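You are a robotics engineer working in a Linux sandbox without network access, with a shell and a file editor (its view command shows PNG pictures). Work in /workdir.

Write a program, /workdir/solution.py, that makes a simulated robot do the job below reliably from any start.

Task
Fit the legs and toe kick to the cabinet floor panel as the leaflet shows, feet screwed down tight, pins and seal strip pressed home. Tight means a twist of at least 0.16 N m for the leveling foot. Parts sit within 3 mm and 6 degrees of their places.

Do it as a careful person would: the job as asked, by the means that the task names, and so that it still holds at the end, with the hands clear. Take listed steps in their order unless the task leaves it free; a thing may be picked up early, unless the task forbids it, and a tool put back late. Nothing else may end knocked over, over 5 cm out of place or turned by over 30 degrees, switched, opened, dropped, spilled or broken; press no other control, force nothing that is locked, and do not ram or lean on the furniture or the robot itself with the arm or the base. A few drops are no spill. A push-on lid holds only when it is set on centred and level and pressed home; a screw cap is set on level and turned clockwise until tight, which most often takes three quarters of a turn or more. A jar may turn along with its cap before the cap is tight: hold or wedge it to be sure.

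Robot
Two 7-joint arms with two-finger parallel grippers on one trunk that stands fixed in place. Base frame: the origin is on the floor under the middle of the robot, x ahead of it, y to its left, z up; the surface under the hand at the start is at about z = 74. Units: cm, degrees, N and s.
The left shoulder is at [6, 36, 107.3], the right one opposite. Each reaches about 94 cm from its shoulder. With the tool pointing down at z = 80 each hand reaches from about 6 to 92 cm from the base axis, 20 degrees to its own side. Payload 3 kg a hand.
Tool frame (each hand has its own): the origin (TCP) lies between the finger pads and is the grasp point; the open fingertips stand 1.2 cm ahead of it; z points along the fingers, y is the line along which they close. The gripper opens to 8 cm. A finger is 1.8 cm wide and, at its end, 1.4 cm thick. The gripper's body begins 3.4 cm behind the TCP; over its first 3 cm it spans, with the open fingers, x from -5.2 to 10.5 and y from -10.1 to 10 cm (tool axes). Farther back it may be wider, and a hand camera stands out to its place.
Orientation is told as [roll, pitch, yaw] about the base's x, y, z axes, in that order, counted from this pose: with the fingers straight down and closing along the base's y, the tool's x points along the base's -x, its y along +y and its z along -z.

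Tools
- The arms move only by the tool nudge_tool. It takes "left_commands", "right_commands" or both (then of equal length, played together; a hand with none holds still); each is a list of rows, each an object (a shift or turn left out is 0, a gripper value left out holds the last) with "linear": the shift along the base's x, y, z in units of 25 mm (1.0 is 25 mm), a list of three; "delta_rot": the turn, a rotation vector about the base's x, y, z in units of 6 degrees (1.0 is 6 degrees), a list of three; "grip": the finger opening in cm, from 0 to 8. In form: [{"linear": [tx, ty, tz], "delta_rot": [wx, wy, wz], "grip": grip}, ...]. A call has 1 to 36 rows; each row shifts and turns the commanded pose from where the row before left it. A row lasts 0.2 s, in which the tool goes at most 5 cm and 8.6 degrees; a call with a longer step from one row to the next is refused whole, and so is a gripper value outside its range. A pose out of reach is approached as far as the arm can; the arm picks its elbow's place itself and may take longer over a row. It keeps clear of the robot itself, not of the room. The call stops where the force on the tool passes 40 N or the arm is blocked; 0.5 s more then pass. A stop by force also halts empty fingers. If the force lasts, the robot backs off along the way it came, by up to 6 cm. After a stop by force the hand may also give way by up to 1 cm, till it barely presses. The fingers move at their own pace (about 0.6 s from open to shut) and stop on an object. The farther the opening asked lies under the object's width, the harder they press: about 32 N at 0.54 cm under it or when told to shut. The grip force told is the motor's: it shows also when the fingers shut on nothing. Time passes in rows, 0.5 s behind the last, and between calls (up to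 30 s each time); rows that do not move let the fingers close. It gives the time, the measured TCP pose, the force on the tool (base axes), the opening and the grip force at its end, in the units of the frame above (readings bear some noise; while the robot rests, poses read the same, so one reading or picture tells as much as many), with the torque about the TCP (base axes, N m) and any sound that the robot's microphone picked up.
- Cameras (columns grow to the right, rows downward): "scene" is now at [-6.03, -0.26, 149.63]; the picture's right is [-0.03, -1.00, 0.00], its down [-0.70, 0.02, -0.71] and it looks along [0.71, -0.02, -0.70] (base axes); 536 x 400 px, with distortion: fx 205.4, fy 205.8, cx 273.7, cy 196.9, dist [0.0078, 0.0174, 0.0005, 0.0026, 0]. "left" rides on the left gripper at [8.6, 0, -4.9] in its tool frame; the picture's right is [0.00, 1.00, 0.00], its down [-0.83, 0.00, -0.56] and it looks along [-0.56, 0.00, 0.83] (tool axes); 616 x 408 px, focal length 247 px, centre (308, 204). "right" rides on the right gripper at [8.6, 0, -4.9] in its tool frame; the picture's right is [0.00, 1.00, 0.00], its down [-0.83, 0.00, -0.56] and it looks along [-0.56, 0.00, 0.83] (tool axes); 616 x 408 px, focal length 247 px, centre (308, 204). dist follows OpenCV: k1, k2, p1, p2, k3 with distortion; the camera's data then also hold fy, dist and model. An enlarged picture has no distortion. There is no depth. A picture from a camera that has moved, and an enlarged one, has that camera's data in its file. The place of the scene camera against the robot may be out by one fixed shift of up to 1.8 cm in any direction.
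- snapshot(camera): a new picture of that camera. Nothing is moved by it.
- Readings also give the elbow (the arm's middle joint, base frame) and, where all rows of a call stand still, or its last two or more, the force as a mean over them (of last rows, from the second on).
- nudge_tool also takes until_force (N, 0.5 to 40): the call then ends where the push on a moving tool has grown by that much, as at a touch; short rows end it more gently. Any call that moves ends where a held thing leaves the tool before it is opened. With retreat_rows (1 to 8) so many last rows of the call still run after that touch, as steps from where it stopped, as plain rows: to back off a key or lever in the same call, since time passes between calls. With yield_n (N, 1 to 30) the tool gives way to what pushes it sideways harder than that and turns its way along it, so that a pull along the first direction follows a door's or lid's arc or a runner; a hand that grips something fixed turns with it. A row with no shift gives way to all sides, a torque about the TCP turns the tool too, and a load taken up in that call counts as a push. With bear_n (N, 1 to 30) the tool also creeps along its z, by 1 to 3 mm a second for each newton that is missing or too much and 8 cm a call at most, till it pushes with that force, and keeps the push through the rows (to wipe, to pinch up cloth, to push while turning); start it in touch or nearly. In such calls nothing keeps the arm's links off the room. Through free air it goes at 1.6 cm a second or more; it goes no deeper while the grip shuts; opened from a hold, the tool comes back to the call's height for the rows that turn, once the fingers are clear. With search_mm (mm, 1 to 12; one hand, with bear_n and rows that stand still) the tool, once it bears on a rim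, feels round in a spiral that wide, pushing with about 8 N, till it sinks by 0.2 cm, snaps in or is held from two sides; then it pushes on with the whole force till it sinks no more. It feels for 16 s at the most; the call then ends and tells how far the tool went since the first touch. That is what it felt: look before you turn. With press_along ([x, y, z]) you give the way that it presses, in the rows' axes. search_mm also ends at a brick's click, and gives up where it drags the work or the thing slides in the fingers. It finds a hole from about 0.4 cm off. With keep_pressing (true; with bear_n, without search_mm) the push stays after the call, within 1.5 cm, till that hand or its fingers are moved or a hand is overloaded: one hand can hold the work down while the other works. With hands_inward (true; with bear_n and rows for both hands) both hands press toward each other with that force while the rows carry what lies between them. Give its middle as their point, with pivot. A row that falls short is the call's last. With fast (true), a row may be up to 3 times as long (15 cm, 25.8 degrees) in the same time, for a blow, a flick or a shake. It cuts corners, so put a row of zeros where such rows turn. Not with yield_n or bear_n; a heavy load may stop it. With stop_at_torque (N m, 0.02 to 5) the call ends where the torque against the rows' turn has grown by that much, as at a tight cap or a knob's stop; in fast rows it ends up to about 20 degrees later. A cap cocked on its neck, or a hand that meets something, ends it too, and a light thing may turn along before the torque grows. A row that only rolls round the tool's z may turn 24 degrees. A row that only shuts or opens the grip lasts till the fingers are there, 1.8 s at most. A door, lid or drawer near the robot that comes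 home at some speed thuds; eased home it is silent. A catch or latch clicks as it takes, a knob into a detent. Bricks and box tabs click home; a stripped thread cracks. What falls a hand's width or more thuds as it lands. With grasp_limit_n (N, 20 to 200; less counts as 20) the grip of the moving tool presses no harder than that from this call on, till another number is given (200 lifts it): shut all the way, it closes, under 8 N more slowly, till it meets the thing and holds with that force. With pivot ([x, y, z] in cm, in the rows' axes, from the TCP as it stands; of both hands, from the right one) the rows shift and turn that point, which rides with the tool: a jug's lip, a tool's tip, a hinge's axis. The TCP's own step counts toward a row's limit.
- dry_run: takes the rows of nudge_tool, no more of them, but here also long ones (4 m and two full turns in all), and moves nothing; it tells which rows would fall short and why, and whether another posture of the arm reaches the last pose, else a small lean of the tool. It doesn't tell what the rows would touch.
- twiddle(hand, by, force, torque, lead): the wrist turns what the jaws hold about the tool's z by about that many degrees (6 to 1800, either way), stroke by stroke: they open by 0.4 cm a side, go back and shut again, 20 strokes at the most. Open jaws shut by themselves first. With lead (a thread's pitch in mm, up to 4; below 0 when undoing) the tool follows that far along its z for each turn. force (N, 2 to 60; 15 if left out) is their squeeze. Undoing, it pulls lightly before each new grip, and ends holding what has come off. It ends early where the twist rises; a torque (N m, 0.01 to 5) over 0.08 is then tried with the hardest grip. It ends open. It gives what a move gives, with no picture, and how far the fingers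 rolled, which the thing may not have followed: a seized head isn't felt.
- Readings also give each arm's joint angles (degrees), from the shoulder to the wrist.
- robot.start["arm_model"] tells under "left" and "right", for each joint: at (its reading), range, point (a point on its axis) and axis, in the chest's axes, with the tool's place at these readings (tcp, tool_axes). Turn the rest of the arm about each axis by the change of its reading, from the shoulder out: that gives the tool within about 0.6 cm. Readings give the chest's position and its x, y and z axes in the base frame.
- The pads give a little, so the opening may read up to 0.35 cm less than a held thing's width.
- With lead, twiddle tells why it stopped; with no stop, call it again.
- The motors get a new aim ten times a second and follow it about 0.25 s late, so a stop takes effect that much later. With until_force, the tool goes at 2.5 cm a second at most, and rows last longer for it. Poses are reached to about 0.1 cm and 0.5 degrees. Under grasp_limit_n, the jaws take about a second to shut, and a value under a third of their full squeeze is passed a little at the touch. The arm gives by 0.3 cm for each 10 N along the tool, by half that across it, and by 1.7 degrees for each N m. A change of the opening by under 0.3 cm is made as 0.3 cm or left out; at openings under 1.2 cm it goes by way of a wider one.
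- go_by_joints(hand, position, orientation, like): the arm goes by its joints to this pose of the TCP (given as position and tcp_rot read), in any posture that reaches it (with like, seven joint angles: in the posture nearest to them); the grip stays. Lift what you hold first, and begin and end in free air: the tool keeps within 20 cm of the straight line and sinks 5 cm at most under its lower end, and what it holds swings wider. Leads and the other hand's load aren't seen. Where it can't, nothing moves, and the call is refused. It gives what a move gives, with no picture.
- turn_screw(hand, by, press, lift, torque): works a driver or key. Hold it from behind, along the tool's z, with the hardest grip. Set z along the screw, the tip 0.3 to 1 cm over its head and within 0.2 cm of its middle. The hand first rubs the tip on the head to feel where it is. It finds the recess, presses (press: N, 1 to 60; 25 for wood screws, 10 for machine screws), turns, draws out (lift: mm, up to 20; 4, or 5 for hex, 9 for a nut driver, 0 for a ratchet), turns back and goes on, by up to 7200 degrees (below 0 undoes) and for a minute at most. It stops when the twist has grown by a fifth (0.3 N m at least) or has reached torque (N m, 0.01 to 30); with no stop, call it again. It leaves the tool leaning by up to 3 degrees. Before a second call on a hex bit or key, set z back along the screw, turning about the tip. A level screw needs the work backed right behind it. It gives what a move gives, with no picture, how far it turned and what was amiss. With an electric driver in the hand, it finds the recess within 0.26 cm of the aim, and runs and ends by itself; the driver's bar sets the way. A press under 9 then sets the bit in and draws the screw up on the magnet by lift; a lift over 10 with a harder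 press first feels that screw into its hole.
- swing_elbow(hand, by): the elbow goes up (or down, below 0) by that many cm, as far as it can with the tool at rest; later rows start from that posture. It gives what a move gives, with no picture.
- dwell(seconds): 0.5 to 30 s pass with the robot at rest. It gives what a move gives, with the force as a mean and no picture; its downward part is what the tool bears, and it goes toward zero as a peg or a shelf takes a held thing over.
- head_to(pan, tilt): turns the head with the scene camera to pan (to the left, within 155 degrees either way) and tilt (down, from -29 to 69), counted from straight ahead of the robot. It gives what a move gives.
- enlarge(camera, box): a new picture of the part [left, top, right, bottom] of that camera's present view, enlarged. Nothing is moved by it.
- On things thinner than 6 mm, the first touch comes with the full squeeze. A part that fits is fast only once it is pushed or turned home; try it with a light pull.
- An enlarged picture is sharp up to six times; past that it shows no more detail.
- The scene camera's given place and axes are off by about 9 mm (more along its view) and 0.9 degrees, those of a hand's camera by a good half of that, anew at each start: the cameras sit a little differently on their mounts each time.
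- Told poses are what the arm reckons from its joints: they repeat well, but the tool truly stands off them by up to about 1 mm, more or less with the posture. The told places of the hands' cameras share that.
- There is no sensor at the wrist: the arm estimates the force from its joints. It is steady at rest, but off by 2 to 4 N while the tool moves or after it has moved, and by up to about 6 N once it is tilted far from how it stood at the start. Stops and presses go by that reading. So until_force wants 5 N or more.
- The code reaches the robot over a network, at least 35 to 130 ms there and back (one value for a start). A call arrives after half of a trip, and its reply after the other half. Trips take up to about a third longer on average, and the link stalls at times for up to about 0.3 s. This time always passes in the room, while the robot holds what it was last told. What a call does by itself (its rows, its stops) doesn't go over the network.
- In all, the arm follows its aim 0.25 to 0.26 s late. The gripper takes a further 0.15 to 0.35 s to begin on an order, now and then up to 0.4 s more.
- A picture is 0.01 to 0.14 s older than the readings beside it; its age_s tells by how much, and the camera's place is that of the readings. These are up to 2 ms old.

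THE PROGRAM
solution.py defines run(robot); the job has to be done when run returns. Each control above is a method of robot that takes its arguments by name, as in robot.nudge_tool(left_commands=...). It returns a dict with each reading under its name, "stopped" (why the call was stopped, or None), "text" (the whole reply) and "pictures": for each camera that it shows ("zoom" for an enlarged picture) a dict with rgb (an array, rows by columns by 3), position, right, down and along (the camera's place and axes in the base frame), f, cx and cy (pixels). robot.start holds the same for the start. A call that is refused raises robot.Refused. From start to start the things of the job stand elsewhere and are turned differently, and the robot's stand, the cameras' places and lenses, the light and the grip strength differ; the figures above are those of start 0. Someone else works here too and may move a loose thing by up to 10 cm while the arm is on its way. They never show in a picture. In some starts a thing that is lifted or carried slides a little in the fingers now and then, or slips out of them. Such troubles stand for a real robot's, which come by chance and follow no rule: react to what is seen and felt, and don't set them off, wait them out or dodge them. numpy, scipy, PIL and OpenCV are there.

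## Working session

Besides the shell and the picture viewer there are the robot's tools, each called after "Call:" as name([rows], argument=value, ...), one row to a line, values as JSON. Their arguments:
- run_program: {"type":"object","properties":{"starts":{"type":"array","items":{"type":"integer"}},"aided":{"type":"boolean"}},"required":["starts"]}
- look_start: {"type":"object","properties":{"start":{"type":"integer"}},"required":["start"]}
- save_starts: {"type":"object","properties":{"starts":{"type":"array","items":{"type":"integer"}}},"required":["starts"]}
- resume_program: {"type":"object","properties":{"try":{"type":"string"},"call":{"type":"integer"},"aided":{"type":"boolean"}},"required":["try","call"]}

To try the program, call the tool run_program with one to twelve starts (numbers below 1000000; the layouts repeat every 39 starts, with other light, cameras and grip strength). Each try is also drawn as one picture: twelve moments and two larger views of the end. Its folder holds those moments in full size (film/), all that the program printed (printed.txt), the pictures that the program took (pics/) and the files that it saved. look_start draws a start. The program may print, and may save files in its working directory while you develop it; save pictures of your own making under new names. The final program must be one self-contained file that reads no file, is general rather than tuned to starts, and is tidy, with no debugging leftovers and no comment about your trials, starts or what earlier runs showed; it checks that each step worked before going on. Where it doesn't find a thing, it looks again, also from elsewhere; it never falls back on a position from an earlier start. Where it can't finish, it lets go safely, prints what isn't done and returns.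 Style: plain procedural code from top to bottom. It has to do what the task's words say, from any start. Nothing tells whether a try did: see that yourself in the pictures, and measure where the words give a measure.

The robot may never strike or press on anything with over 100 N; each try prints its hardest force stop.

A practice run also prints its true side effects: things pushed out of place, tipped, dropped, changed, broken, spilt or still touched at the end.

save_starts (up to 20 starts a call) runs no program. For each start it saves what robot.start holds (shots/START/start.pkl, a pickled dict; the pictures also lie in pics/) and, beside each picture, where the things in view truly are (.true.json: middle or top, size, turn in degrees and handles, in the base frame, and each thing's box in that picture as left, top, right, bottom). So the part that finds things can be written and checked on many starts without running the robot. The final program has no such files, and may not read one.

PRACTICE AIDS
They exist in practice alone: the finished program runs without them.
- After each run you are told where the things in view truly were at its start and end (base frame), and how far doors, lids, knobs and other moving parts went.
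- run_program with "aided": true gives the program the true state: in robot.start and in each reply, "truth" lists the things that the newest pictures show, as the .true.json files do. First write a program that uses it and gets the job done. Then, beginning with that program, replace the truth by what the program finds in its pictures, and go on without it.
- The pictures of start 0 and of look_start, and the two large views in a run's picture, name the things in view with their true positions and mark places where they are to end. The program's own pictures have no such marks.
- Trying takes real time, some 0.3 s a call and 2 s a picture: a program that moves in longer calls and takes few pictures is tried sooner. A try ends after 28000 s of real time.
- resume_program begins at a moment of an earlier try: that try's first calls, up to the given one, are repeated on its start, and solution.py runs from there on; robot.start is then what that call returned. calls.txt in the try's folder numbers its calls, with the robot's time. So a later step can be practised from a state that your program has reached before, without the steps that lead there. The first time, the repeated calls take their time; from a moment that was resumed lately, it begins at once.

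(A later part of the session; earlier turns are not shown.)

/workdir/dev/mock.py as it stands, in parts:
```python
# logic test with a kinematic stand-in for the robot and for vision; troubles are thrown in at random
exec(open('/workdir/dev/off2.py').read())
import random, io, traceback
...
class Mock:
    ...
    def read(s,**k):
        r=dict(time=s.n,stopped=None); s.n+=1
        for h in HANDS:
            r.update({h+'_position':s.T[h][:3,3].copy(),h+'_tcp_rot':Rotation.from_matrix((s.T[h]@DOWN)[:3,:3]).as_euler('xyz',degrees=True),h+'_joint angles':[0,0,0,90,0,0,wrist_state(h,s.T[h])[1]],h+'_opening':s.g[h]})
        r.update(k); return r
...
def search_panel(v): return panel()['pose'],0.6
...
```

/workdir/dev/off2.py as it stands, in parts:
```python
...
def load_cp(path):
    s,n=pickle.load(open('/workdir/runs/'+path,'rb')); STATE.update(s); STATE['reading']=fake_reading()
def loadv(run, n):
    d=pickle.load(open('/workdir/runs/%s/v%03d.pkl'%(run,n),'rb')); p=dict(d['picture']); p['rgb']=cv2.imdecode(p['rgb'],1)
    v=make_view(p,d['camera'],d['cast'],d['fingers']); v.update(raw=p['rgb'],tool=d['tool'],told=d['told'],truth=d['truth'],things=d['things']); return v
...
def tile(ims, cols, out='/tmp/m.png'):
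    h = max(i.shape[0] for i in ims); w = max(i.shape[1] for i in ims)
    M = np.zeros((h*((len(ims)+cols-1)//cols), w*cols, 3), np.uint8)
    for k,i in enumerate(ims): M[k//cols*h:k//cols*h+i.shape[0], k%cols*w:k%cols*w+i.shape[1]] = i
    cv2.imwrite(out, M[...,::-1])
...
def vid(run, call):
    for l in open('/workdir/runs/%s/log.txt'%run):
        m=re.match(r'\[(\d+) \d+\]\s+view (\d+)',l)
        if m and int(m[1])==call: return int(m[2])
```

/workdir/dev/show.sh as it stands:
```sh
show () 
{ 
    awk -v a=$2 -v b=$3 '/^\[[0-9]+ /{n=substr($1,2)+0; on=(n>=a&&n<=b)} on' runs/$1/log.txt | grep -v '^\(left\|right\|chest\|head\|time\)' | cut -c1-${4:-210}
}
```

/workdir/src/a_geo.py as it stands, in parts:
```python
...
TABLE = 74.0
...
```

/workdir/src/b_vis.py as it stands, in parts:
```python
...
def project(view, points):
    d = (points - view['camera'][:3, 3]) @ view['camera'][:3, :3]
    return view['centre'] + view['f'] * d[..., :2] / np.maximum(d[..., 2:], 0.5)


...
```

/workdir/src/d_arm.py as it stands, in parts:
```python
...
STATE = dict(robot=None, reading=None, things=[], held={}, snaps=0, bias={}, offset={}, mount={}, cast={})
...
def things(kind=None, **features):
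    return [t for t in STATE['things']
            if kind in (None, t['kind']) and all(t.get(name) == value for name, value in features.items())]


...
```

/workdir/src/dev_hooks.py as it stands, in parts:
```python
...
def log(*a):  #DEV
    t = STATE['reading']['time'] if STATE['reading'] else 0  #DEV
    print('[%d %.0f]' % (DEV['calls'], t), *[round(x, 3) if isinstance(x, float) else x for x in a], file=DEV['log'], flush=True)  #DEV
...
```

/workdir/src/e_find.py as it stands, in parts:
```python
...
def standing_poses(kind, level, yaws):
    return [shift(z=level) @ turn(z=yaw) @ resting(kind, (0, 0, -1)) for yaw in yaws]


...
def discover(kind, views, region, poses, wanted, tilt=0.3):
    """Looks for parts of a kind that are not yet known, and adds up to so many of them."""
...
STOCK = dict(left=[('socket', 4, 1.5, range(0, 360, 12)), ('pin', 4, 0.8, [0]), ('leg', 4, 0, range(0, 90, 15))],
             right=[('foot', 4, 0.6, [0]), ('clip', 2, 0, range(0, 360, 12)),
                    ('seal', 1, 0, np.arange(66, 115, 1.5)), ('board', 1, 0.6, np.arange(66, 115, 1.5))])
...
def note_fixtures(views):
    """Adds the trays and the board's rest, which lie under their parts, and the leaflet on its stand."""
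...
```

```bash
cd /workdir && ls runs | tail -20; for s in 8 15 3 7 9 12; do echo == $s; grep -v '^\[[0-9]* [0-9]*\]     ' runs/017_start$s/log.txt | cut -c1-170 | tail -32; done 2>&1 | head -150
```

```text
011_start4
012_start2
012_start4
012_start5
013_start4
014_start4
015_start4
016_start4
017_start0
017_start1
017_start11
017_start12
017_start13
017_start14
017_start15
017_start3
017_start6
017_start7
017_start8
017_start9
== 8
[2 2] panel first 0.842
[4 7] panel view 45 0 0.73 [37.  31.3 -1.3 93.4  1.  55.4 80.3]
[6 10] panel view 0 -18 0.69 [ 39.3  17.2  -2.7 126.  -24.3  24.   58.3]
[8 14] panel view -70 0 0.62 [ 14.1  26.7  13.5 103.4  -7.7  50.6 -39.3]
[10 16] panel view -95 30 0.68 [ 34.4  51.5   8.6  58.8 -30.5  89.6 -48.3]
[12 20] panel view -160 28 0.72 [ 20.5  27.2  16.3 103.9 -47.7  42.3 -91.8]
[14 22] panel view -160 0 0.82 [   9.3   48.1   25.6   69.5  -20.3   66.8 -124.6]
[14 22] calibration right [ 0.369  0.129  0.358 -0.157 -0.021  0.137 69.834  1.622 75.677 -3.604] [0.033 0.03  0.115 0.108 0.037 0.034 0.043]
[16 28] panel first 0.811
[18 32] panel view 45 0 0.72 [35.8 32.4  0.2 92.1  0.1 55.5 81. ]
[20 36] panel view 0 -18 0.7 [ 37.6  17.1  -1.2 125.8 -25.2  24.4  58.2]
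[22 39] panel view -70 0 0.63 [ 12.5  27.8  15.6 102.9  -9.3  50.3 -37.9]
[24 42] panel view -95 30 0.68 [ 33.4  51.7  10.4  58.6 -32.   89.9 -48. ]
[26 46] panel view -160 28 0.72 [ 18.6  27.3  18.4 104.1 -48.2  42.9 -91.5]
[28 48] panel view -160 0 0.82 [   8.4   48.2   27.    69.9  -21.9   66.8 -123.8]
[28 48] calibration right [ 0.421  0.16   0.29  -0.15  -0.101  0.38  69.828  1.624 75.733 -3.839] [0.041 0.023 0.116 0.092 0.036 0.019 0.036]
[30 54] panel first 0.736
[32 58] panel view 45 0 0.72 [34.1 32.2  2.5 92.1 -1.4 55.8 81.7]
[34 61] panel view 0 -18 0.69 [ 35.8  17.    0.7 126.1 -27.4  24.5  60.5]
[36 65] panel view -70 0 0.63 [ 11.5  26.5  16.4 103.4  -9.2  51.4 -38. ]
[38 68] panel view -95 30 0.7 [ 33.2  52.3  10.9  57.5 -32.3  90.7 -48.1]
[40 72] panel view -160 28 0.72 [ 18.1  27.2  18.9 104.3 -49.1  42.3 -91.2]
[42 74] panel view -160 0 0.81 [   8.2   48.5   27.5   69.5  -22.1   67.3 -123.8]
[42 74] calibration right [ 0.406  0.196  0.333 -0.125 -0.119  0.218 69.806  1.651 75.728 -3.708] [0.041 0.054 0.082 0.075 0.063 0.03  0.036]
[50 90] discover foot [ 65.6  -35.57  76.6 ] yaw -0.2 lean 0.3 0.666 33
[50 90] discover foot [ 57.15 -35.97  76.54] yaw 0.8 lean 0.2 0.658 31
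[50 90] discover foot [ 66.02 -43.77  76.63] yaw 0.3 lean 0.1 0.644 29
[50 90] discover foot [ 57.57 -44.16  76.57] yaw 1.5 lean 0.4 0.616 28
[50 90] discover clip [ 87.07 -33.77  74.12] yaw 15.9 lean 0.3 0.694 19
[50 90] discover clip [ 74.63 -34.71  74.08] yaw 1.3 lean 0.4 0.656 13
[50 90] discover seal [ 71.98 -27.58  74.01] yaw 92.3 lean 0.9 0.683 60
== 15
[3 4] panel first 0.757
[5 9] panel view 45 0 0.72 [29.2 42.9  5.  75.  -4.  62.3 79.5]
[7 12] panel view 0 -18 0.71 [ 28.5  24.6   4.6 114.9 -24.9  27.2  53.4]
[9 15] panel view -70 0 0.64 [  7.   37.4  21.1  85.9 -14.9  59.4 -38.2]
[11 18] panel view -95 30 0.68 [ 30.1  56.7  13.6  49.6 -35.8  93.1 -51.6]
[13 22] panel view -160 28 0.72 [ 14.6  37.6  22.1  89.3 -50.2  47.6 -96.7]
[15 24] panel view -160 0 0.81 [   9.8   60.5   30.3   48.5  -26.7   76.7 -127.7]
[15 24] calibration right [ 0.138 -0.108 -0.141 -0.271  0.404  0.554 76.488  1.387 75.605  0.125] [0.09  0.046 0.022 0.12  0.025 0.04  0.034]
[17 30] panel first 0.845
[19 35] panel view 45 0 0.73 [28.5 43.8  6.3 72.7 -4.7 63.7 79.9]
[21 38] panel view 0 -18 0.72 [ 27.8  24.9   5.6 114.4 -26.2  27.7  54.8]
[23 42] panel view -70 0 0.65 [  5.   39.3  24.2  85.1 -17.6  59.4 -36.7]
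[25 44] panel view -95 30 0.68 [ 29.4  58.2  15.9  47.4 -38.   94.6 -51.6]
[27 48] panel view -160 28 0.72 [ 12.3  37.9  24.8  89.7 -51.9  47.7 -96.3]
[29 50] panel view -160 0 0.81 [   8.7   60.5   32.3   49.2  -28.9   76.3 -126.9]
[29 50] calibration right [ 0.107 -0.064 -0.179 -0.202  0.457  0.207 76.51   1.416 75.655  0.471] [0.014 0.048 0.04  0.082 0.027 0.026 0.032]
[37 66] discover foot [ 59.37 -44.06  76.62] yaw 2.5 lean 0.3 0.73 41
[37 66] discover foot [ 67.11 -35.17  76.59] yaw -2.5 lean 0.2 0.727 40
[37 66] discover foot [ 58.66 -35.92  76.6 ] yaw -1.3 lean 0.2 0.709 38
[37 66] discover foot [ 67.81 -43.31  76.62] yaw -2.7 lean 0.4 0.708 37
[37 66] discover clip [ 79.77 -42.66  74.02] yaw 14.3 lean 0.3 0.751 25
[37 66] discover clip [ 88.3  -34.82  74.  ] yaw -0.1 lean 0.1 0.711 15
== 3
[3 5] panel first 0.721
[5 9] panel view 45 0 0.74 [37.  32.2 -3.5 91.6  2.4 56.2 77.8]
[7 12] panel view 0 -18 0.74 [ 38.7  16.6  -4.8 126.7 -22.6  23.5  53.9]
[9 16] panel view -70 0 0.64 [ 14.1  26.8  10.8 101.7  -6.   52.2 -42.5]
[11 19] panel view -95 30 0.68 [ 33.5  50.1   6.3  60.6 -29.7  87.4 -50.5]
[13 23] panel view -160 28 0.72 [ 19.7  26.8  14.1 104.7 -46.1  40.3 -94.9]
[15 25] panel view -160 0 0.81 [   9.1   48.6   23.5   67.9  -19.4   67.3 -127.2]
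[15 25] calibration right [-0.096 -0.401  0.288 -0.166 -0.542  0.412 71.412 -0.661 75.669 -0.056] [0.024 0.059 0.034 0.103 0.02  0.029 0.021]
[23 41] discover foot [ 67.82 -43.09  76.61] yaw -3.4 lean 0.3 0.761 37
[23 41] discover foot [ 59.33 -43.04  76.6 ] yaw -3.7 lean 0.3 0.74 36
[23 41] discover foot [ 67.9  -34.9   76.62] yaw -1.2 lean 0.0 0.739 35
[23 41] discover foot [ 59.4  -34.87  76.62] yaw 1.6 lean 0.3 0.701 33
[23 41] discover clip [ 78.12 -38.34  74.04] yaw -21.5 lean 0.6 0.716 24
[23 41] discover clip [ 86.22 -36.08  74.01] yaw -18.8 lean 0.4 0.712 16
[23 41] discover seal [ 73.58 -28.57  74.11] yaw 90.4 lean 1.8 0.753 60
== 7
[3 5] panel first 0.719
[5 9] panel view 45 0 0.75 [31.4 36.   2.8 85.7 -1.9 58.5 79.5]
[7 12] panel view 0 -18 0.72 [ 31.8  18.7   1.5 124.  -25.6  24.   55.8]
[9 16] panel view -70 0 0.64 [  8.1  29.8  17.8  98.1 -10.7  53.9 -40.2]
[11 19] panel view -95 30 0.7 [ 31.4  55.6  11.   51.3 -33.8  92.1 -51.6]
[13 24] panel view -160 28 0.73 [ 14.8  29.7  19.7 101.2 -49.2  42.6 -94.3]
[15 26] panel view -160 0 0.8 [   7.7   53.7   28.1   60.5  -23.6   71.  -126.4]
[15 26] calibration right [-0.226 -0.408 -0.24   0.019 -0.655  0.396 72.857 -0.446 75.604 -6.096] [0.043 0.036 0.026 0.036 0.015 0.023 0.027]
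[23 42] discover foot [ 70.89 -34.3   76.63] yaw -3.6 lean 0.1 0.652 44
[23 42] discover foot [ 62.44 -33.69  76.61] yaw -0.9 lean 0.4 0.622 42
[23 42] discover foot [ 70.28 -42.42  76.69] yaw -0.3 lean 0.2 0.586 40
[23 42] discover foot [ 61.85 -41.85  76.64] yaw -1.5 lean 0.2 0.554 38
[23 42] discover clip [ 78.77 -33.19  74.04] yaw 0.2 lean 0.1 0.645 23
[23 42] discover clip [ 89.96 -38.89  74.03] yaw -3.4 lean 0.2 0.629 16
[23 42] discover seal [ 74.89 -27.7   74.05] yaw 91.3 lean 0.3 0.649 60
== 9
[3 4] panel first 0.746
[5 9] panel view 45 0 0.7 [31.  40.8  0.6 77.5 -0.3 61.8 76.5]
[7 12] panel view 0 -18 0.71 [ 31.6  22.   -0.1 119.2 -22.1  25.1  50.6]
[9 16] panel view -70 0 0.65 [  8.3  34.2  16.9  90.7 -11.   56.8 -41.5]
[11 18] panel view -95 30 0.69 [ 30.4  55.9  10.1  50.7 -33.3  91.7 -53.5]
[13 22] panel view -160 28 0.72 [ 14.7  33.3  18.7  95.5 -48.2  43.2 -97.4]
[15 24] panel view -160 0 0.81 [   9.2   58.5   27.2   51.1  -23.9   74.8 -129.4]
[15 24] calibration right [ 0.118 -0.489 -0.513  0.26  -0.361  0.214 75.896 -0.882 75.719  2.901] [0.03  0.033 0.044 0.088 0.026 0.029 0.029]
[23 40] discover foot [ 68.57 -44.2   76.65] yaw 0.1 lean 0.1 0.738 27
[23 40] discover foot [ 68.64 -36.02  76.6 ] yaw 1.4 lean 0.1 0.729 26
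[23 40] discover foot [ 60.09 -44.15  76.6 ] yaw 1.2 lean 0.3 0.728 25
[23 40] discover foot [ 60.14 -35.98  76.58] yaw 5.7 lean 0.2 0.701 24
[23 40] discover clip [ 83.9  -43.56  74.08] yaw -12.7 lean 0.4 0.705 22
[23 40] discover clip [ 80.29 -35.75  74.06] yaw 0.9 lean 0.4 0.684 16
[23 40] discover seal [ 68.95 -29.09  74.04] yaw 89.9 lean 1.1 0.724 60
== 12
[3 3] panel first 0.679
[5 8] panel view 45 0 0.72 [31.7 37.2  3.9 85.4 -3.  57.3 81.5]
[7 11] panel view 0 -18 0.66 [ 32.5  21.5   2.4 121.1 -27.   25.1  57.8]
[9 15] panel view -70 0 0.59 [  8.5  31.6  19.2  95.6 -12.   55.  -37.6]
[11 18] panel view -95 30 0.68 [ 32.   57.   12.3  49.  -34.2  93.3 -50.9]
[13 22] panel view -160 28 0.72 [ 15.8  31.5  20.6  98.4 -50.2  44.3 -93.1]
[15 24] panel view -160 0 0.82 [   9.5   56.2   28.9   56.3  -24.9   73.  -125.9]
[15 24] calibration right [ 0.045  0.601 -0.705 -0.093 -0.279 -0.139 72.691  1.36  75.634 -3.882] [0.027 0.026 0.04  0.045 0.022 0.032 0.026]
[23 39] discover foot [ 59.1  -35.77  76.62] yaw -6.5 lean 0.3 0.615 60
[23 39] discover foot [ 59.9  -43.91  76.6 ] yaw -1.1 lean 0.1 0.612 59
[23 39] discover foot [ 68.35 -42.96  76.57] yaw -3.1 lean 0.4 0.61 58
[23 39] discover foot [ 67.53 -34.85  76.58] yaw 1.4 lean 0.2 0.599 57
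[23 39] discover clip [ 83.56 -43.89  73.91] yaw 4.3 lean 0.2 0.618 22
[23 39] discover clip [ 76.94 -32.72  73.97] yaw 4.2 lean 0.3 0.616 13
[23 39] discover seal [ 72.27 -26.71  73.96] yaw 89.8 lean 0.5 0.599 60
```

```bash
cd /workdir && . dev/show.sh; show 017_start6 120 200 200 | grep -v '    view'
```

```text
[120 307]     . l 4  [77.3  23.26 80.55] [  0.3   0.2 -74.3] F [ 0.7  1.3 -0.6] g 1.36 35.1 
[121 310]     . l 13  [52.76  7.48 81.38] [  0.2   0.1 -89.9] F [ 0.8  2.1 -0.2] g 1.36 35.1 
[122 310] held pin by [-0.072  0.035  0.111] [ 0.1 -2.3  0.6] score 0.612 1
[122 310] refit work by [-0.036 -0.007  0.053] [ 0.  -0.   0.2] score 0.638 1
[122 310] in place socket 0 [-0.01  0.    0.03] yaw -0.1 lean 0.2 score 0.73 ('leg socket', [52.8, 9.9, 76.3], -90.0, 0, [74.7, 78.0])
[122 310] spin 0.092
[123 313]     . l 1 {'until_force': 12} [52.81  7.65 80.46] [  0.7   2.4 -89.2] F [-1.3  1.7  1.1] g 1.36 34.8 
[124 314]     . l 2 {'until_force': 10} [52.83  7.54 79.98] [  0.7   2.4 -89.2] F [0.8 1.5 1.2] g 1.36 34.9 
[125 317]     . l 7 {'until_force': 9} [52.8   7.51 78.49] [  0.9   2.3 -89.2] F [ 0.5 -1.   6.3] g 1.36 35.2 
[125 317] lowered [ 0.038 -0.056  0.555] [-0.1 -0.5  0. ]
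[126 318]     . l 1  [52.79  7.51 78.49] [  0.9   2.3 -89.2] F [-1.   0.4  2.1] g 2.25 0.0 
[127 320]     . l 5  [52.74  7.54 82.71] [  0.4   2.3 -89.3] F [-0.6  0.4 -1.6] g 2.25 0.1 
[128 322]     . l 1  [52.74  7.53 82.73] [  0.4   2.8 -89.2] F [-0.1  0.8 -1.3] g 0.0 27.1 
[129 323]     . l 2  [52.74  7.44 81.25] [ -0.1  -0.2 -89.8] F [0.3 1.7 1.5] g 0.0 27.5 
[130 324]     . l 4 {'until_force': 10} [52.86  7.54 79.7 ] [ -0.1  -0.2 -89.8] F [ 0.4 -0.3  2.9] g 0.0 27.7 
[131 328]     . l 14 {'until_force': 24} [52.97  7.45 78.83] [  0.1  -0.1 -89.9] F [1.2 2.3 4.9] g 0.0 27.4 {'stopped': 'stopped in row 14 (left hand): FORCE', 'heard': 'snap'}
[131 328] pressed 24 0.098
[132 329]     . l 1  [52.69  7.58 81.17] [  0.2  -0.2 -89.9] F [-1.6 -0.3 -0.2] g 0.0 27.4 
[133 329] refit work by [ 0.032  0.021 -0.017] [ 0. -0. -0.] score 0.606 1
[133 329] in place pin 0 [ 0.01  0.04 -0.07] yaw 74.7 lean 0.1 score 0.781 ('locking pin', [52.8, 7.5, 76.0], -100.0, 0, [74.5, 77.5])
[133 329] CHECKPOINT pin1_0 call 133
[133 329] choose pin left cost 0.465 [ 76.9  28.8  78.  -14.2   0.   -0.    0. ] [ 52.9  -7.7  78.2 -89.7   0.   -0.    0. ] open 2.9
[134 334]     . l 13  [76.88 28.74 82.42] [ -0.5   0.3 -14.1] F [-0.2  0.   0.4] g 2.9 0.1 
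[135 334] refit pin by [ 0.052 -0.008  0.   ] [0.  0.1 0.2] score 0.898
[136 336]     . l 3 {'until_force': 12} [76.96 28.75 79.61] [ -0.4   0.2 -14.2] F [-0.1  0.2  0.9] g 2.9 0.1 
[137 338]     . l 4 {'until_force': 10} [76.99 28.8  78.02] [ -0.4   0.2 -14.2] F [-0.7  0.   0.7] g 2.9 0.0 
[138 339]     . l 1  [76.98 28.79 78.02] [ -0.4   0.2 -14.2] F [-0.7  0.1  0.7] g 1.38 34.9 
[139 341]     . l 4  [76.96 28.78 80.49] [ -0.4   0.2 -14.2] F [-0.4  0.2 -1.9] g 1.38 34.7 
[140 345]     . l 16  [52.91 -7.67 81.31] [ -0.2   0.  -90.3] F [0.  2.  0.7] g 1.38 35.4 
[141 345] held pin by [-0.089  0.035  0.062] [ 0.  -2.3  0. ] score 0.533 1
[141 345] refit work by [-0.101  0.117  0.088] [ 0.  -0.  -0.1] score 0.478 1
[141 345] in place socket 1 [ 0.   -0.12 -0.03] yaw 14.6 lean 0.3 score 0.537 ('leg socket', [52.6, -10.2, 76.3], 105.0, 0, [74.7, 78.0])
[141 345] spin -14.554
[142 348]     . l 3 {'until_force': 12} [51.89 -7.68 80.4 ] [ -0.3   2.6 -75.5] F [1.7 0.1 0.7] g 1.38 34.8 
[143 349]     . l 2 {'until_force': 10} [51.83 -7.66 80.01] [ -0.3   2.6 -75.6] F [ 1.6 -0.2 -0.2] g 1.38 35.2 
[144 351]     . l 3 {'until_force': 9} [51.85 -7.67 79.44] [ -0.3   2.6 -75.6] F [ 1.5 -0.1  2.9] g 1.36 35.0 {'stopped': 'stopped in row 3 (left hand): FORCE'}
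[144 351] lowered [ 0.    -0.018  1.531] [ 0.1 -0.  -0.1]
[145 352]     . l 4 {'until_force': 12} [52.72 -7.51 79.47] [ -0.3   2.7 -89.9] F [-0.3  0.6  2. ] g 1.36 35.1 
[146 353]     . l 1 {'until_force': 10} [52.84 -7.53 79.47] [ -0.3   2.7 -89.8] F [-1.5  0.7  1.7] g 1.36 34.9 
[147 355]     . l 6 {'until_force': 9} [52.85 -7.55 79.46] [ -0.3   2.7 -89.9] F [-0.3  1.2  1.2] g 1.36 34.7 {'stopped': 'stopped in row 4 (left hand): FORCE'}
[147 355] lowered [ 0.084 -0.027  1.551] [ 0.2 -0.1  0.1]
[148 367]     . l 5 {'bear_n': 10, 'search_mm': 4, 'press_along': [0, 0, -1]} [52.29 -7.57 78.86] [ -0.6   3.1 -90.2] F [0.4 0.9 1.4] g 1.36 35.6 {'stopped': 'stopped in row 5 (left hand): it sank and
[148 367] searched [-0.476 -0.047  0.951]
[149 369]     . l 2  [52.73 -7.55 81.45] [ -0.6   2.5 -90.3] F [ 0.4 -0.5  0.7] g 1.36 34.9 
[150 369] held pin by [-0.     0.016 -0.094] [ 0.1  0.1 -0.1] score 0.363 2
[150 369] refit work by [-0.024 -0.025 -0.035] [0.  0.  0.1] score 0.423 2
[150 369] in place socket 1 [-0.   -0.12  0.01] yaw 26.0 lean 0.4 score 0.596 ('leg socket', [52.4, -10.3, 76.3], 116.0, 0, [74.7, 78.0])
[150 369] spin -26.033
[151 372]     . l 4 {'until_force': 12} [51.2  -7.9  80.35] [ -0.2   2.5 -63.9] F [1.9 0.3 3.4] g 1.36 35.2 
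[152 373]     . l 2 {'until_force': 10} [51.16 -7.94 79.85] [ -0.1   2.5 -64. ] F [-0.3 -1.4  4.2] g 1.36 34.4 
[153 375]     . l 3 {'until_force': 9} [51.14 -8.05 79.36] [ -0.1   2.5 -64. ] F [-2.7  2.5  7.5] g 1.36 35.2 
[153 375] lowered [ 0.004 -0.093  1.58 ] [ 0.2 -0.1  0. ]
[154 377]     . l 7 {'until_force': 12} [52.67 -7.63 79.35] [ -0.2   2.4 -89.9] F [-4.2  2.2  5. ] g 1.36 35.0 
[155 378]     . l 1 {'until_force': 10} [52.67 -7.62 79.36] [ -0.1   2.3 -89.9] F [-3.3  0.7  6.6] g 1.36 35.1 
[156 379]     . l 6 {'until_force': 9} [52.68 -7.6  79.34] [ -0.1   2.3 -89.9] F [-0.6  2.3  1.8] g 1.36 34.5 {'stopped': 'stopped in row 4 (left hand): FORCE'}
[156 379] lowered [-0.055 -0.045  1.56 ] [-0.1 -0.2  0.1]
[157 389]     . l 5 {'bear_n': 10, 'search_mm': 4, 'press_along': [0, 0, -1]} [52.45 -7.17 78.64] [ -0.1   2.9 -90.4] F [0.6 0.7 1.5] g 1.38 35.1 {'stopped': 'stopped in row 5 (left hand): it sank and
[157 389] searched [-0.285  0.385  0.86 ]
[158 390]     . l 2  [52.72 -7.59 81.39] [ -0.4   2.2 -89.9] F [0.2 1.8 0.1] g 1.38 35.1 
[159 390] held pin by [0.025 0.024 0.356] [-0.1  0.3 -0.3] score 0.351 2
[159 390] refit work by [-0.004 -0.016  0.014] [-0.  0.  0.] score 0.43 2
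[159 390] in place socket 1 [-0.   -0.09 -0.05] yaw 5.8 lean 0.6 score 0.567 ('leg socket', [52.7, -10.2, 76.3], 96.0, 0, [74.7, 78.0])
[159 390] spin -5.829
[160 393]     . l 1 {'until_force': 12} [52.41 -7.66 80.66] [ -0.3   2.1 -84.8] F [0.7 1.1 2. ] g 1.38 35.0 
[161 395]     . l 2 {'until_force': 10} [52.34 -7.62 80.15] [ -0.4   2.2 -84.9] F [-0.5  0.2  1.3] g 1.38 35.1 
[162 396]     . l 3 {'until_force': 9} [52.31 -7.62 79.52] [ -0.3   2.2 -84.9] F [1.  1.1 2.6] g 1.38 34.7 
[162 396] lowered [-0.036  0.022  1.371] [ 0.1 -0.1 -0.5]
[163 397]     . l 2 {'until_force': 12} [52.72 -7.61 79.55] [ -0.3   2.2 -90.1] F [-0.7  0.2 -0.7] g 1.38 35.1 
[164 399]     . l 5 {'until_force': 9} [52.77 -7.57 78.64] [ -0.3   2.2 -90.6] F [0.8 0.6 3. ] g 1.38 35.1 {'stopped': 'stopped in row 5 (left hand): FORCE'}
[164 399] lowered [0.057 0.044 0.491] [ 0.1 -0.1 -0.3]
[165 401]     . l 1  [52.69 -7.6  78.66] [ -0.3   2.2 -90.6] F [0.8 2.  1.1] g 2.27 0.1 
[166 402]     . l 5  [52.71 -7.54 83.13] [ -0.3   2.2 -90.6] F [-0.4  1.6 -0.1] g 2.27 0.1 
[167 404]     . l 1  [52.7  -7.55 83.17] [ -0.3   2.2 -90.6] F [-0.4  0.9 -0.1] g 0.0 27.0 
[168 405]     . l 2  [52.73 -7.72 81.27] [  0.1   0.2 -89.6] F [-0.8  0.4  2.1] g 0.0 27.2 
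[169 406]     . l 3 {'until_force': 10} [52.85 -7.64 79.77] [  0.1   0.2 -89.6] F [0.3 0.3 2.6] g 0.0 27.3 
[170 410]     . l 14 {'until_force': 24} [52.98 -7.9  79.01] [  0.3  -0.3 -89.7] F [-4.   2.4 24.3] g 0.0 27.4 
[170 410] pressed 24 0.228
[171 411]     . l 1  [52.6  -7.28 80.02] [ -0.2   0.2 -89.7] F [ 2.6  0.  -0.7] g 0.0 27.4 
[172 412]     . l 2  [52.85 -7.71 81.32] [ -0.2   0.2 -89.7] F [-1.   2.8  1.2] g 0.0 26.7 
[173 414]     . l 4 {'until_force': 10} [52.78 -7.63 79.81] [ -0.2   0.2 -89.7] F [0.5 1.1 2.8] g 0.0 27.2 
[174 418]     . l 17 {'until_force': 38} [53.24 -7.99 78.97] [  0.4  -0.5 -89.8] F [ 2.3 -1.3 29.2] g 0.0 27.0 
[174 418] pressed 38 0.188
[175 419]     . l 1  [52.3  -7.27 79.57] [ -0.5   0.4 -89.7] F [ 1.1 -1.4  0. ] g 0.0 27.2 
[176 419] refit work by [ 0.021  0.036 -0.032] [ 0.  -0.  -0.1] score 0.557 1
[176 419] in place pin 1 [0.   0.06 0.01] yaw -165.0 lean 0.0 score 0.255 ('locking pin', [52.4, -7.1, 76.8], -178.0, 77, [75.4, 78.1])
[177 425]     . l 20  [49.08 -8.16 89.36] [-0.2  0.5 10.5] F [ 0.2  1.1 -0.2] g 8.0 0.0 
[179 429]     . l 15  [52.36 -6.25 89.76] [  0.2   9.6 -70.4] F [-0.8 -1.1 -0.4] g 8.0 0.1 
[180 429] refit work by [ 0.112 -0.112 -0.063] [-0. -0.  0.] score 0.457 1
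[180 429] in place pin 1 [-0.02  0.01 -0.48] yaw -165.0 lean 0.0 score 0.214 ('locking pin', [52.4, -7.1, 76.8], -178.0, 77, [75.4, 78.1])
[180 429] TROUBLE the pin does not sit in its place
[181 431]     . l 1  [52.35 -6.2  92.92] [  0.2   9.6 -70.3] F [-0.5  0.1  0.5] g 8.0 0.1 
[181 431] CHECKPOINT pin1_1 call 181
[182 434]     . l 13  [47.36 -7.77 91.87] [0.2 0.1 0.1] F [0.5 0.4 1.6] g 8.0 0.1 
[184 438]     . l 14  [52.22 -5.04 92.43] [ -0.4  10.1 -74.9] F [-0.6  0.2  0.8] g 8.0 0.1 
[186 444]     . l 20  [ 49.37 -11.85  91.77] [ 0.3  0.2 49.9] F [1.1 0.4 2.9] g 8.0 0.1 
[187 444] refit work by [ 0.     0.012 -0.014] [-0. -0.  0.] score 0.464 1
[187 444] search pin 5 [('[52.65 -5.7  76.63] yaw -102.7 lean 95.4', 0.33), ('[52.66 -5.71 76.61] yaw -92.0 lean 96.5', 0.33), ('[52.61 -8.25 74.72] yaw -100.0 lean 90.0', 0.0)]
[188 450]     . l 11  [51.08 -0.07 96.75] [-0.2 -0.1  0. ] F [-0.5  0.3  2.2] g 8.0 0.1 
[190 454]     . l 14  [58.69  4.97 97.89] [  0.2   9.6 -74.9] F [-0.1 -0.4  0.3] g 8.0 0.0 
[192 459]     . l 20  [54.3  -6.73 96.77] [ 0.1  0.3 49.8] F [1.  0.2 2.9] g 8.0 0.1 
[193 459] refit work by [-0.016 -0.017  0.025] [-0. -0. -0.] score 0.538 1
[193 459] search pin 4 [('[52.5  -7.5  74.79] yaw -74.8 lean 0.0', 0.0), ('[53.2  -8.05 74.72] yaw -100.0 lean 90.0', 0.0), ('[52.5  -7.5  74.79] yaw -74.8 lean 0.0', 0.0)]
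[194 467]     . l 17  [ 47.97  38.02 103.  ] [-0.4  0.   0.2] F [0.7 0.4 1.8] g 8.0 0.0 
[195 469]     . r 7  [ 51.11 -31.02  96.72] [0.  0.1 0.1] F [-0.4 -0.6  1.5] g 7.97 0.0 
[197 473]     . r 14  [ 58.77 -35.96  97.99] [ 0.2  9.8 75.1] F [-1.5  0.2 -0.1] g 7.97 0.0 
[199 479]     . r 20  [ 54.31 -24.23  96.69] [ -0.2   0.1 -50.2] F [0.6 0.4 1.2] g 7.97 0.0 
[200 479] refit work by [ 0.29   0.018 -0.032] [-0.  -0.  -0.4] score 0.482 1
[200 479] search pin 0 []
```

```bash
cd /workdir && cat > /tmp/t.py <<'E'
exec(open('/workdir/dev/off2.py').read())
R='017_start6'
ims=[]
for c in (141,150,159,176,180,183):
    n=vid(R,c)
    if n is None: n=vid(R,c+1)
    v=loadv(R,n)
    p=project(v,np.array([[52.7,-8.5,77.5]]))[0]
    h=70; s=420/(2*h); A=np.array([[s,0,210-s*p[0]],[0,s,210-s*p[1]]])
    im=cv2.warpAffine(v['raw'],A,(420,420),flags=cv2.INTER_CUBIC); im=(255*(im/255.)**0.6).astype(np.uint8)
    cv2.putText(im,str(c),(3,14),0,0.5,(255,0,255),1); ims.append(im)
    print(c,[ (t['name'],t['centre'],t['yaw'],t['tilt']) for t in v['truth'] if abs(t['centre'][0]-52.7)<3 and abs(t['centre'][1]+9)<4])
tile(ims,3)
E
python3 /tmp/t.py
```

```text
141 [('leg socket', [52.6, -10.2, 76.3], 105.0, 0), ('locking pin', [52.9, -7.6, 79.6], -161.0, 0)]
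150 [('leg socket', [52.4, -10.3, 76.3], 116.0, 0), ('locking pin', [52.7, -7.1, 79.9], -166.0, 18)]
159 [('leg socket', [52.7, -10.2, 76.3], 96.0, 0), ('locking pin', [52.7, -7.0, 79.9], -167.0, 31)]
176 [('leg socket', [52.7, -10.2, 76.3], 99.0, 0), ('locking pin', [52.4, -7.1, 76.8], -178.0, 77)]
180 [('leg socket', [52.7, -10.2, 76.3], 99.0, 0), ('locking pin', [52.4, -7.1, 76.8], -178.0, 77)]
183 [('leg socket', [52.7, -10.2, 76.3], 99.0, 0), ('locking pin', [52.4, -7.1, 76.8], -178.0, 77)]
```

View /tmp/m.png

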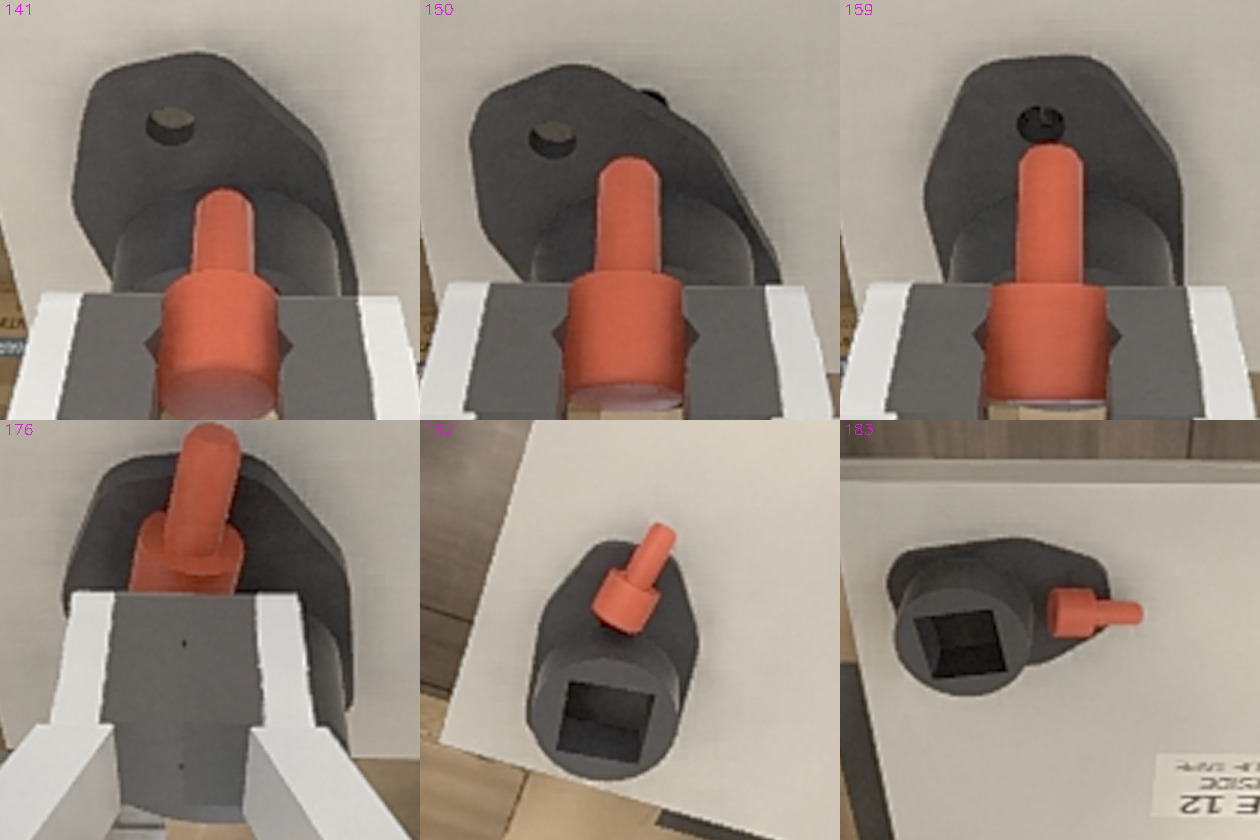

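```bash
cd /workdir && grep -H -B1 'left the tool' runs/*/log.txt | grep -v '^--' | sed 's/runs\///; s/\/log.txt//' | cut -c1-200 | head -70
```

```text
012_start2-[240 422]     . l 4  [93.66 24.95 83.16] [ -0.2 -34.3   1.3] F [-0.2  0.  -1. ] g 3.15 39.1 
012_start2:[241 424]     . l 19  [90.22 21.9  86.57] [ -0.2 -34.4   1.3] F [0.8 0.2 1.1] g 0.0 29.9 {'stopped': 'stopped in row 4 (left hand): the held thing left the tool'}
017_start1-[120 315]     . l 1  [74.42 20.03 78.  ] [  -0.1    0.  -121. ] F [0.4 0.9 1.4] g 1.38 32.8 
017_start1:[121 316]     . l 4  [74.36 19.98 80.5 ] [  -0.1    0.  -121. ] F [1.  0.5 0.7] g 0.0 25.7 {'stopped': 'stopped in row 4 (left hand): the held thing left the tool'}
017_start1-[255 594]     . l 4  [90.01 29.89 82.57] [  0.  -23.9 -45.1] F [1.  0.8 1.2] g 3.1 33.1 
017_start1:[256 596]     . l 25  [90.01 29.91 89.52] [  0.1 -24.  -45.1] F [1.8 1.7 0.7] g 0.0 25.0 {'stopped': 'stopped in row 4 (left hand): the held thing left the tool'}
017_start1-[286 682]     . l 4  [92.39 40.58 82.61] [ -0.2 -24.4  10.7] F [ 1.6  0.8 -0.2] g 2.85 24.6 
017_start1:[287 686]     . l 18  [52.97 10.94 85.96] [  0.  -24.  -61.2] F [ 1.7 -0.1  1.8] g 0.0 25.8 {'stopped': 'stopped in row 18 (left hand): the held thing left the tool'}
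```

```bash
cd /workdir && . dev/show.sh; show 017_start6 68 92 190 | grep -v '    view'; python3 -c "import mujoco" ; pip list 2>/dev/null | head -40
```

```text
[68 195] held socket by [ 0.033 -0.027  0.018] [-0.  -0.2  0. ] score 0.641 1
[68 195] refit work by [-0.196 -0.01  -0.022] [ 0.  -0.  -0.1] score 0.81 1
[69 197]     . l 2 {'until_force': 12} [ 63.78 -10.56  79.57] [  -0.2   -0.2 -116.2] F [ 0.4 -1.6  1.5] g 4.06 35.8 
[70 198]     . l 1 {'until_force': 10} [ 63.93 -10.53  79.22] [  -0.2   -0.2 -116.1] F [0.5 0.4 1.3] g 4.06 35.3 
[71 200]     . l 7 {'until_force': 9} [ 63.98 -10.56  77.83] [  -0.2   -0.1 -116.1] F [2.5 3.  4.8] g 4.06 35.5 
[71 200] lowered [ 0.132  0.017 -0.013] [-0.1  0.1 -0.1]
[72 202]     . l 1  [ 63.84 -10.59  77.63] [  -0.2   -0.1 -116.1] F [1.9 0.9 0.5] g 4.96 0.1 
[73 204]     . l 5  [ 63.87 -10.56  82.2 ] [  -0.2   -0.1 -116.1] F [ 0.3  1.1 -0.6] g 4.96 0.0 
[74 204] refit work by [0.103 0.079 0.06 ] [ 0.  -0.   0.5] score 0.587 1
[74 204] in place socket 1 [-0.01  0.01 -0.02] yaw -0.7 lean 0.0 score 0.638 ('leg socket', [63.9, -9.5, 76.3], 94.0, 0, [74.7, 78.0])
[74 204] CHECKPOINT socket2_0 call 74
[75 210]     . l 10  [62.22 11.76 82.34] [ -0.3  -0.2 -89.8] F [ 0.6 -1.1  0.6] g 5.76 0.0 
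[76 210] refit work by [ 0.088 -0.053 -0.011] [ 0.   0.  -0.5] score 0.638 1
[77 214]     . l 5 {'until_force': 12} [62.34 11.79 77.76] [ -0.3  -0.1 -89.8] F [ 1.8 -0.2  2.8] g 5.76 0.1 
[78 219]     . r 22  [ 64.03 -10.55  82.32] [ 0.1  0.1 90. ] F [-1.7  0.6  1.9] g 5.8 0.1 
[79 219] refit work by [-0.012 -0.003 -0.111] [-0.  -0.  -0.4] score 0.545 1
[80 223]     . r 5 {'until_force': 12} [ 63.85 -10.5   77.72] [ 0.1  0.2 90. ] F [-0.4  0.5  2.1] g 5.8 0.0 
[81 225]     . l 1  [62.33 11.8  77.79] [ -0.3  -0.1 -89.8] F [ 1.2 -0.2  1.1] g 4.08 35.4 
[82 230]     . l 24  [52.78 11.1  77.83] [  0.   -0.2 -93.6] F [7.5 0.4 1.9] g 4.08 34.8 
[83 232]     . l 1  [52.7  11.08 77.79] [ -0.1  -0.2 -93.6] F [0.9 1.1 2.7] g 5.58 0.0 
[84 233]     . l 4  [52.71 11.1  84.78] [ -0.1  -0.2 -93.6] F [ 0.2 -0.1 -1.1] g 5.58 0.1 
[85 238]     . r 21  [ 48.07 -38.09 103.  ] [ 0.1  0.  -0.4] F [0.2 1.3 2.1] g 5.58 0.1 
[86 238] refit work by [-0.033 -0.064  0.077] [ 0.  -0.   0.3] score 0.638 1
[86 238] choose socket left cost 0.026 [ 70.1  26.7  78.6 -55.2   0.   -0.    0. ] [ 69.8  11.2  77.8 -59.7   0.   -0.    0. ] open 5.55
[87 242]     . l 10  [70.11 26.68 83.15] [  0.    0.  -55.3] F [0.4 0.5 1.8] g 5.58 0.1 
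[88 242] refit socket by [-0.026 -0.012  0.074] [ 0.1 -0.1  0.1] score 0.588
[89 244]     . l 3 {'until_force': 12} [70.03 26.7  80.2 ] [  0.1   0.  -55.3] F [1.6 0.4 2.3] g 5.58 0.2 
[90 246]     . l 4 {'until_force': 10} [70.06 26.73 78.76] [  0.1   0.  -55.3] F [1.6 0.6 1.3] g 5.58 0.0 
[91 248]     . l 1  [70.05 26.73 78.75] [  0.1   0.  -55.3] F [1.5 0.6 1.2] g 4.06 35.4 
[92 250]     . l 4  [70.03 26.67 81.2 ] [  0.    0.  -55.3] F [ 0.9 -0.3 -1.3] g 4.06 34.8 
```

```bash
cd /workdir && cat dev/mock.py | head -70; ls runs/017_start0/cp_* | xargs -n1 basename | tr '\n' ' '
```

```text
# logic test with a kinematic stand-in for the robot and for vision; troubles are thrown in at random
exec(open('/workdir/dev/off2.py').read())
import random, io, traceback
seed=int(sys.argv[1]); P=float(sys.argv[2]); random.seed(seed)
DEV['log']=open('/tmp/mock%d.log'%seed,'w'); checkpoint=lambda n: log('CP',n)
dev_call=lambda *a:None; truth_of=lambda p:None
class Mock:
    class Refused(Exception): pass
    def __init__(s):
        s.T={h:posture([48,38*SIDE[h],103],0) for h in HANDS}; s.g={h:8.0 for h in HANDS}; s.n=0; s.width=0
        s.start=dict(s.read(),pictures={h:dict(zip(('right','down','along','position'),(s.T[h]@MOUNT)[:3].T)) for h in HANDS})
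    def read(s,**k):
        r=dict(time=s.n,stopped=None); s.n+=1
        for h in HANDS:
            r.update({h+'_position':s.T[h][:3,3].copy(),h+'_tcp_rot':Rotation.from_matrix((s.T[h]@DOWN)[:3,:3]).as_euler('xyz',degrees=True),h+'_joint angles':[0,0,0,90,0,0,wrist_state(h,s.T[h])[1]],h+'_opening':s.g[h]})
        r.update(k); return r
    def nudge_tool(s,left_commands=None,right_commands=None,**o):
        k={}
        for h,rows in (('left',left_commands),('right',right_commands)):
            if rows is None: continue
            assert 1<=len(rows)<=36
            if o.get('until_force',0) in (24,38): k['heard']='snap'; rows=[dict(linear=[0,0,-1/2.5])]
            if o.get('until_force') in (9,8,14) and random.random()<P: rows=rows[:1]
            for r in rows:
                l=np.array(r.get('linear',[0,0,0]))*2.5; w=np.array(r.get('delta_rot',[0,0,0]))*6
                assert norm(l)<=5 and norm(w)<=8.6,(l,w)
                s.T[h]=shift(*(s.T[h][:3,3]+l))@turn(*w)@shift(*-s.T[h][:3,3])@s.T[h]
                if 'grip' in r: assert 0<=r['grip']<=8; s.g[h]=r['grip'] or s.width; s.width*=r['grip']>0
                assert wrist_state(h,s.T[h])[0]>-0.3,('reach',s.T[h][:3,3])
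            if h in STATE['held'] and random.random()<P/8: k['stopped']='the held thing left the tool'
        return s.read(**k)
    def twiddle(s,**k): return s.read(stopped='torque' if random.random()>P else 'other')
    def dry_run(s,**k): return dict(text='')
    def go_by_joints(s,**k): return s.read()
robot=Mock()
_take=take
def take(part,move): robot.width=move['width'] if random.random()>P/2 else 0; _take(part,move)
def look(hand):
    for holder, part in STATE['held'].items(): part['pose'] = tool(holder) @ part['grip']
def fit_group(*a,**k): return np.eye(4), (0.6 if random.random()>P/2 else 0.1)
def fit_closely(kind,pose,*a): return pose,(0.6 if random.random()>P/2 else 0.1)
def search_panel(v): return panel()['pose'],0.6
def search_round(part,views,centre,reach):
    kind=part['kind']
    if 'corner' in part and norm(part['pose'][:3,3]-place_of(kind,part['corner'])[:3,3])<0.5: return part['pose'],0.6
    for _ in range(100):
        spot=random.choice(free_spots(part)); down=random.choice(DOWNS[kind]) if kind not in LONG else (0,0,-1)
        p=shift(*spot)@shift(random.uniform(-2,2),random.uniform(-2,2))@turn(z=random.uniform(0,360) if kind not in LONG else 90)@resting(kind,down)
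        if kind in LONG: p=HOME[kind]
        if not overlaps(kind,p,others(part)): break
    log('LIES',kind,down,desc(p)); return p,0.6
def get_ready():
    s,n=pickle.load(open('/workdir/runs/012_start%d/cp_socket0.pkl'%random.choice((2,4,5)),'rb'))
    for t in s['things']: add(t['kind'],t['pose'],t['state'])
    global HOME; HOME={k:things(k)[0]['pose'] for k in LONG}
t=time.time(); run(robot); print('calls',robot.n,'s',round(time.time()-t))
cp_boardNone_0.pkl cp_boardNone_1.pkl cp_clip2_0.pkl cp_clip3_0.pkl cp_foot0_0.pkl cp_foot1_0.pkl cp_foot2_0.pkl cp_foot3_0.pkl cp_leg0_0.pkl cp_leg1_0.pkl cp_leg2_0.pkl cp_leg3_0.pkl cp_pin0_0.pkl cp_pin1_0.pkl cp_pin2_0.pkl cp_pin3_0.pkl cp_sealNone_0.pkl cp_socket0_0.pkl cp_socket1_0.pkl cp_socket2_0.pkl cp_socket3_0.pkl 
```

```bash
cd /workdir && cat > /tmp/mem.py <<'E'
import resource
def rss(): return resource.getrusage(resource.RUSAGE_SELF).ru_maxrss//1024
exec(open('/workdir/dev/off2.py').read())
print('import',rss())
R='017_start0'; load_cp(R+'/cp_socket0_0.pkl')
STATE['things']=things('panel')
import re
L=open('/workdir/runs/%s/log.txt'%R).read()
print(re.findall(r'\[(\d+) \d+\]\s+view (\d+) (\w+)',L)[:26])
v=loadv(R,1); t=time.time(); print(search_panel(v)[1], rss(), time.time()-t)
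views=[loadv(R,n) for n in (9,10,11)]
side=-1
for kind,count,height,yaws in STOCK['right']:
    t=time.time(); discover(kind,views,(48,102,-52,-8),standing_poses(kind,TABLE+height,yaws),count); print(kind,rss(),time.time()-t)
views2=[loadv(R,n) for n in (20,21,22)]
for kind,count,height,yaws in STOCK['left']:
    t=time.time(); discover(kind,views2,(48,102,8,52),standing_poses(kind,TABLE+height,yaws),count); print(kind,rss(),time.time()-t)
t=time.time(); note_fixtures([loadv(R,8),views[2],loadv(R,19),views2[2]]); print(rss(),time.time()-t)
E
python3 /tmp/mem.py | grep -v discover; free -m
```

```text
import 96
[('3', '1', 'right'), ('5', '2', 'right'), ('7', '3', 'right'), ('9', '4', 'right'), ('11', '5', 'right'), ('13', '6', 'right'), ('15', '7', 'right'), ('17', '8', 'right'), ('19', '9', 'right'), ('21', '10', 'right'), ('23', '11', 'right'), ('26', '12', 'left'), ('28', '13', 'left'), ('30', '14', 'left'), ('32', '15', 'left'), ('34', '16', 'left'), ('36', '17', 'left'), ('38', '18', 'left'), ('40', '19', 'left'), ('42', '20', 'left'), ('44', '21', 'left'), ('46', '22', 'left'), ('48', '23', 'left'), ('54', '24', 'left'), ('61', '25', 'left'), ('63', '26', 'left')]
0.8275728042680323 165 2.356393814086914
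foot 239 3.9451651573181152
clip 288 4.532638311386108
seal 335 6.500021934509277
board 384 9.805606126785278
socket 465 12.744375228881836
pin 515 2.0142862796783447
leg 515 7.61881685256958
[0 0] leaflet [('[90.97  1.82 74.1 ] yaw -2.7 lean 90.0', np.float64(0.66)), ('[91.01  1.67 74.25] yaw -2.8 lean 90.0', np.float64(0.56))]
593 3.932436943054199
               total        used        free      shared  buff/cache   available
Mem:            3984         321        3442          13         445        3662
Swap:              0           0           0
```

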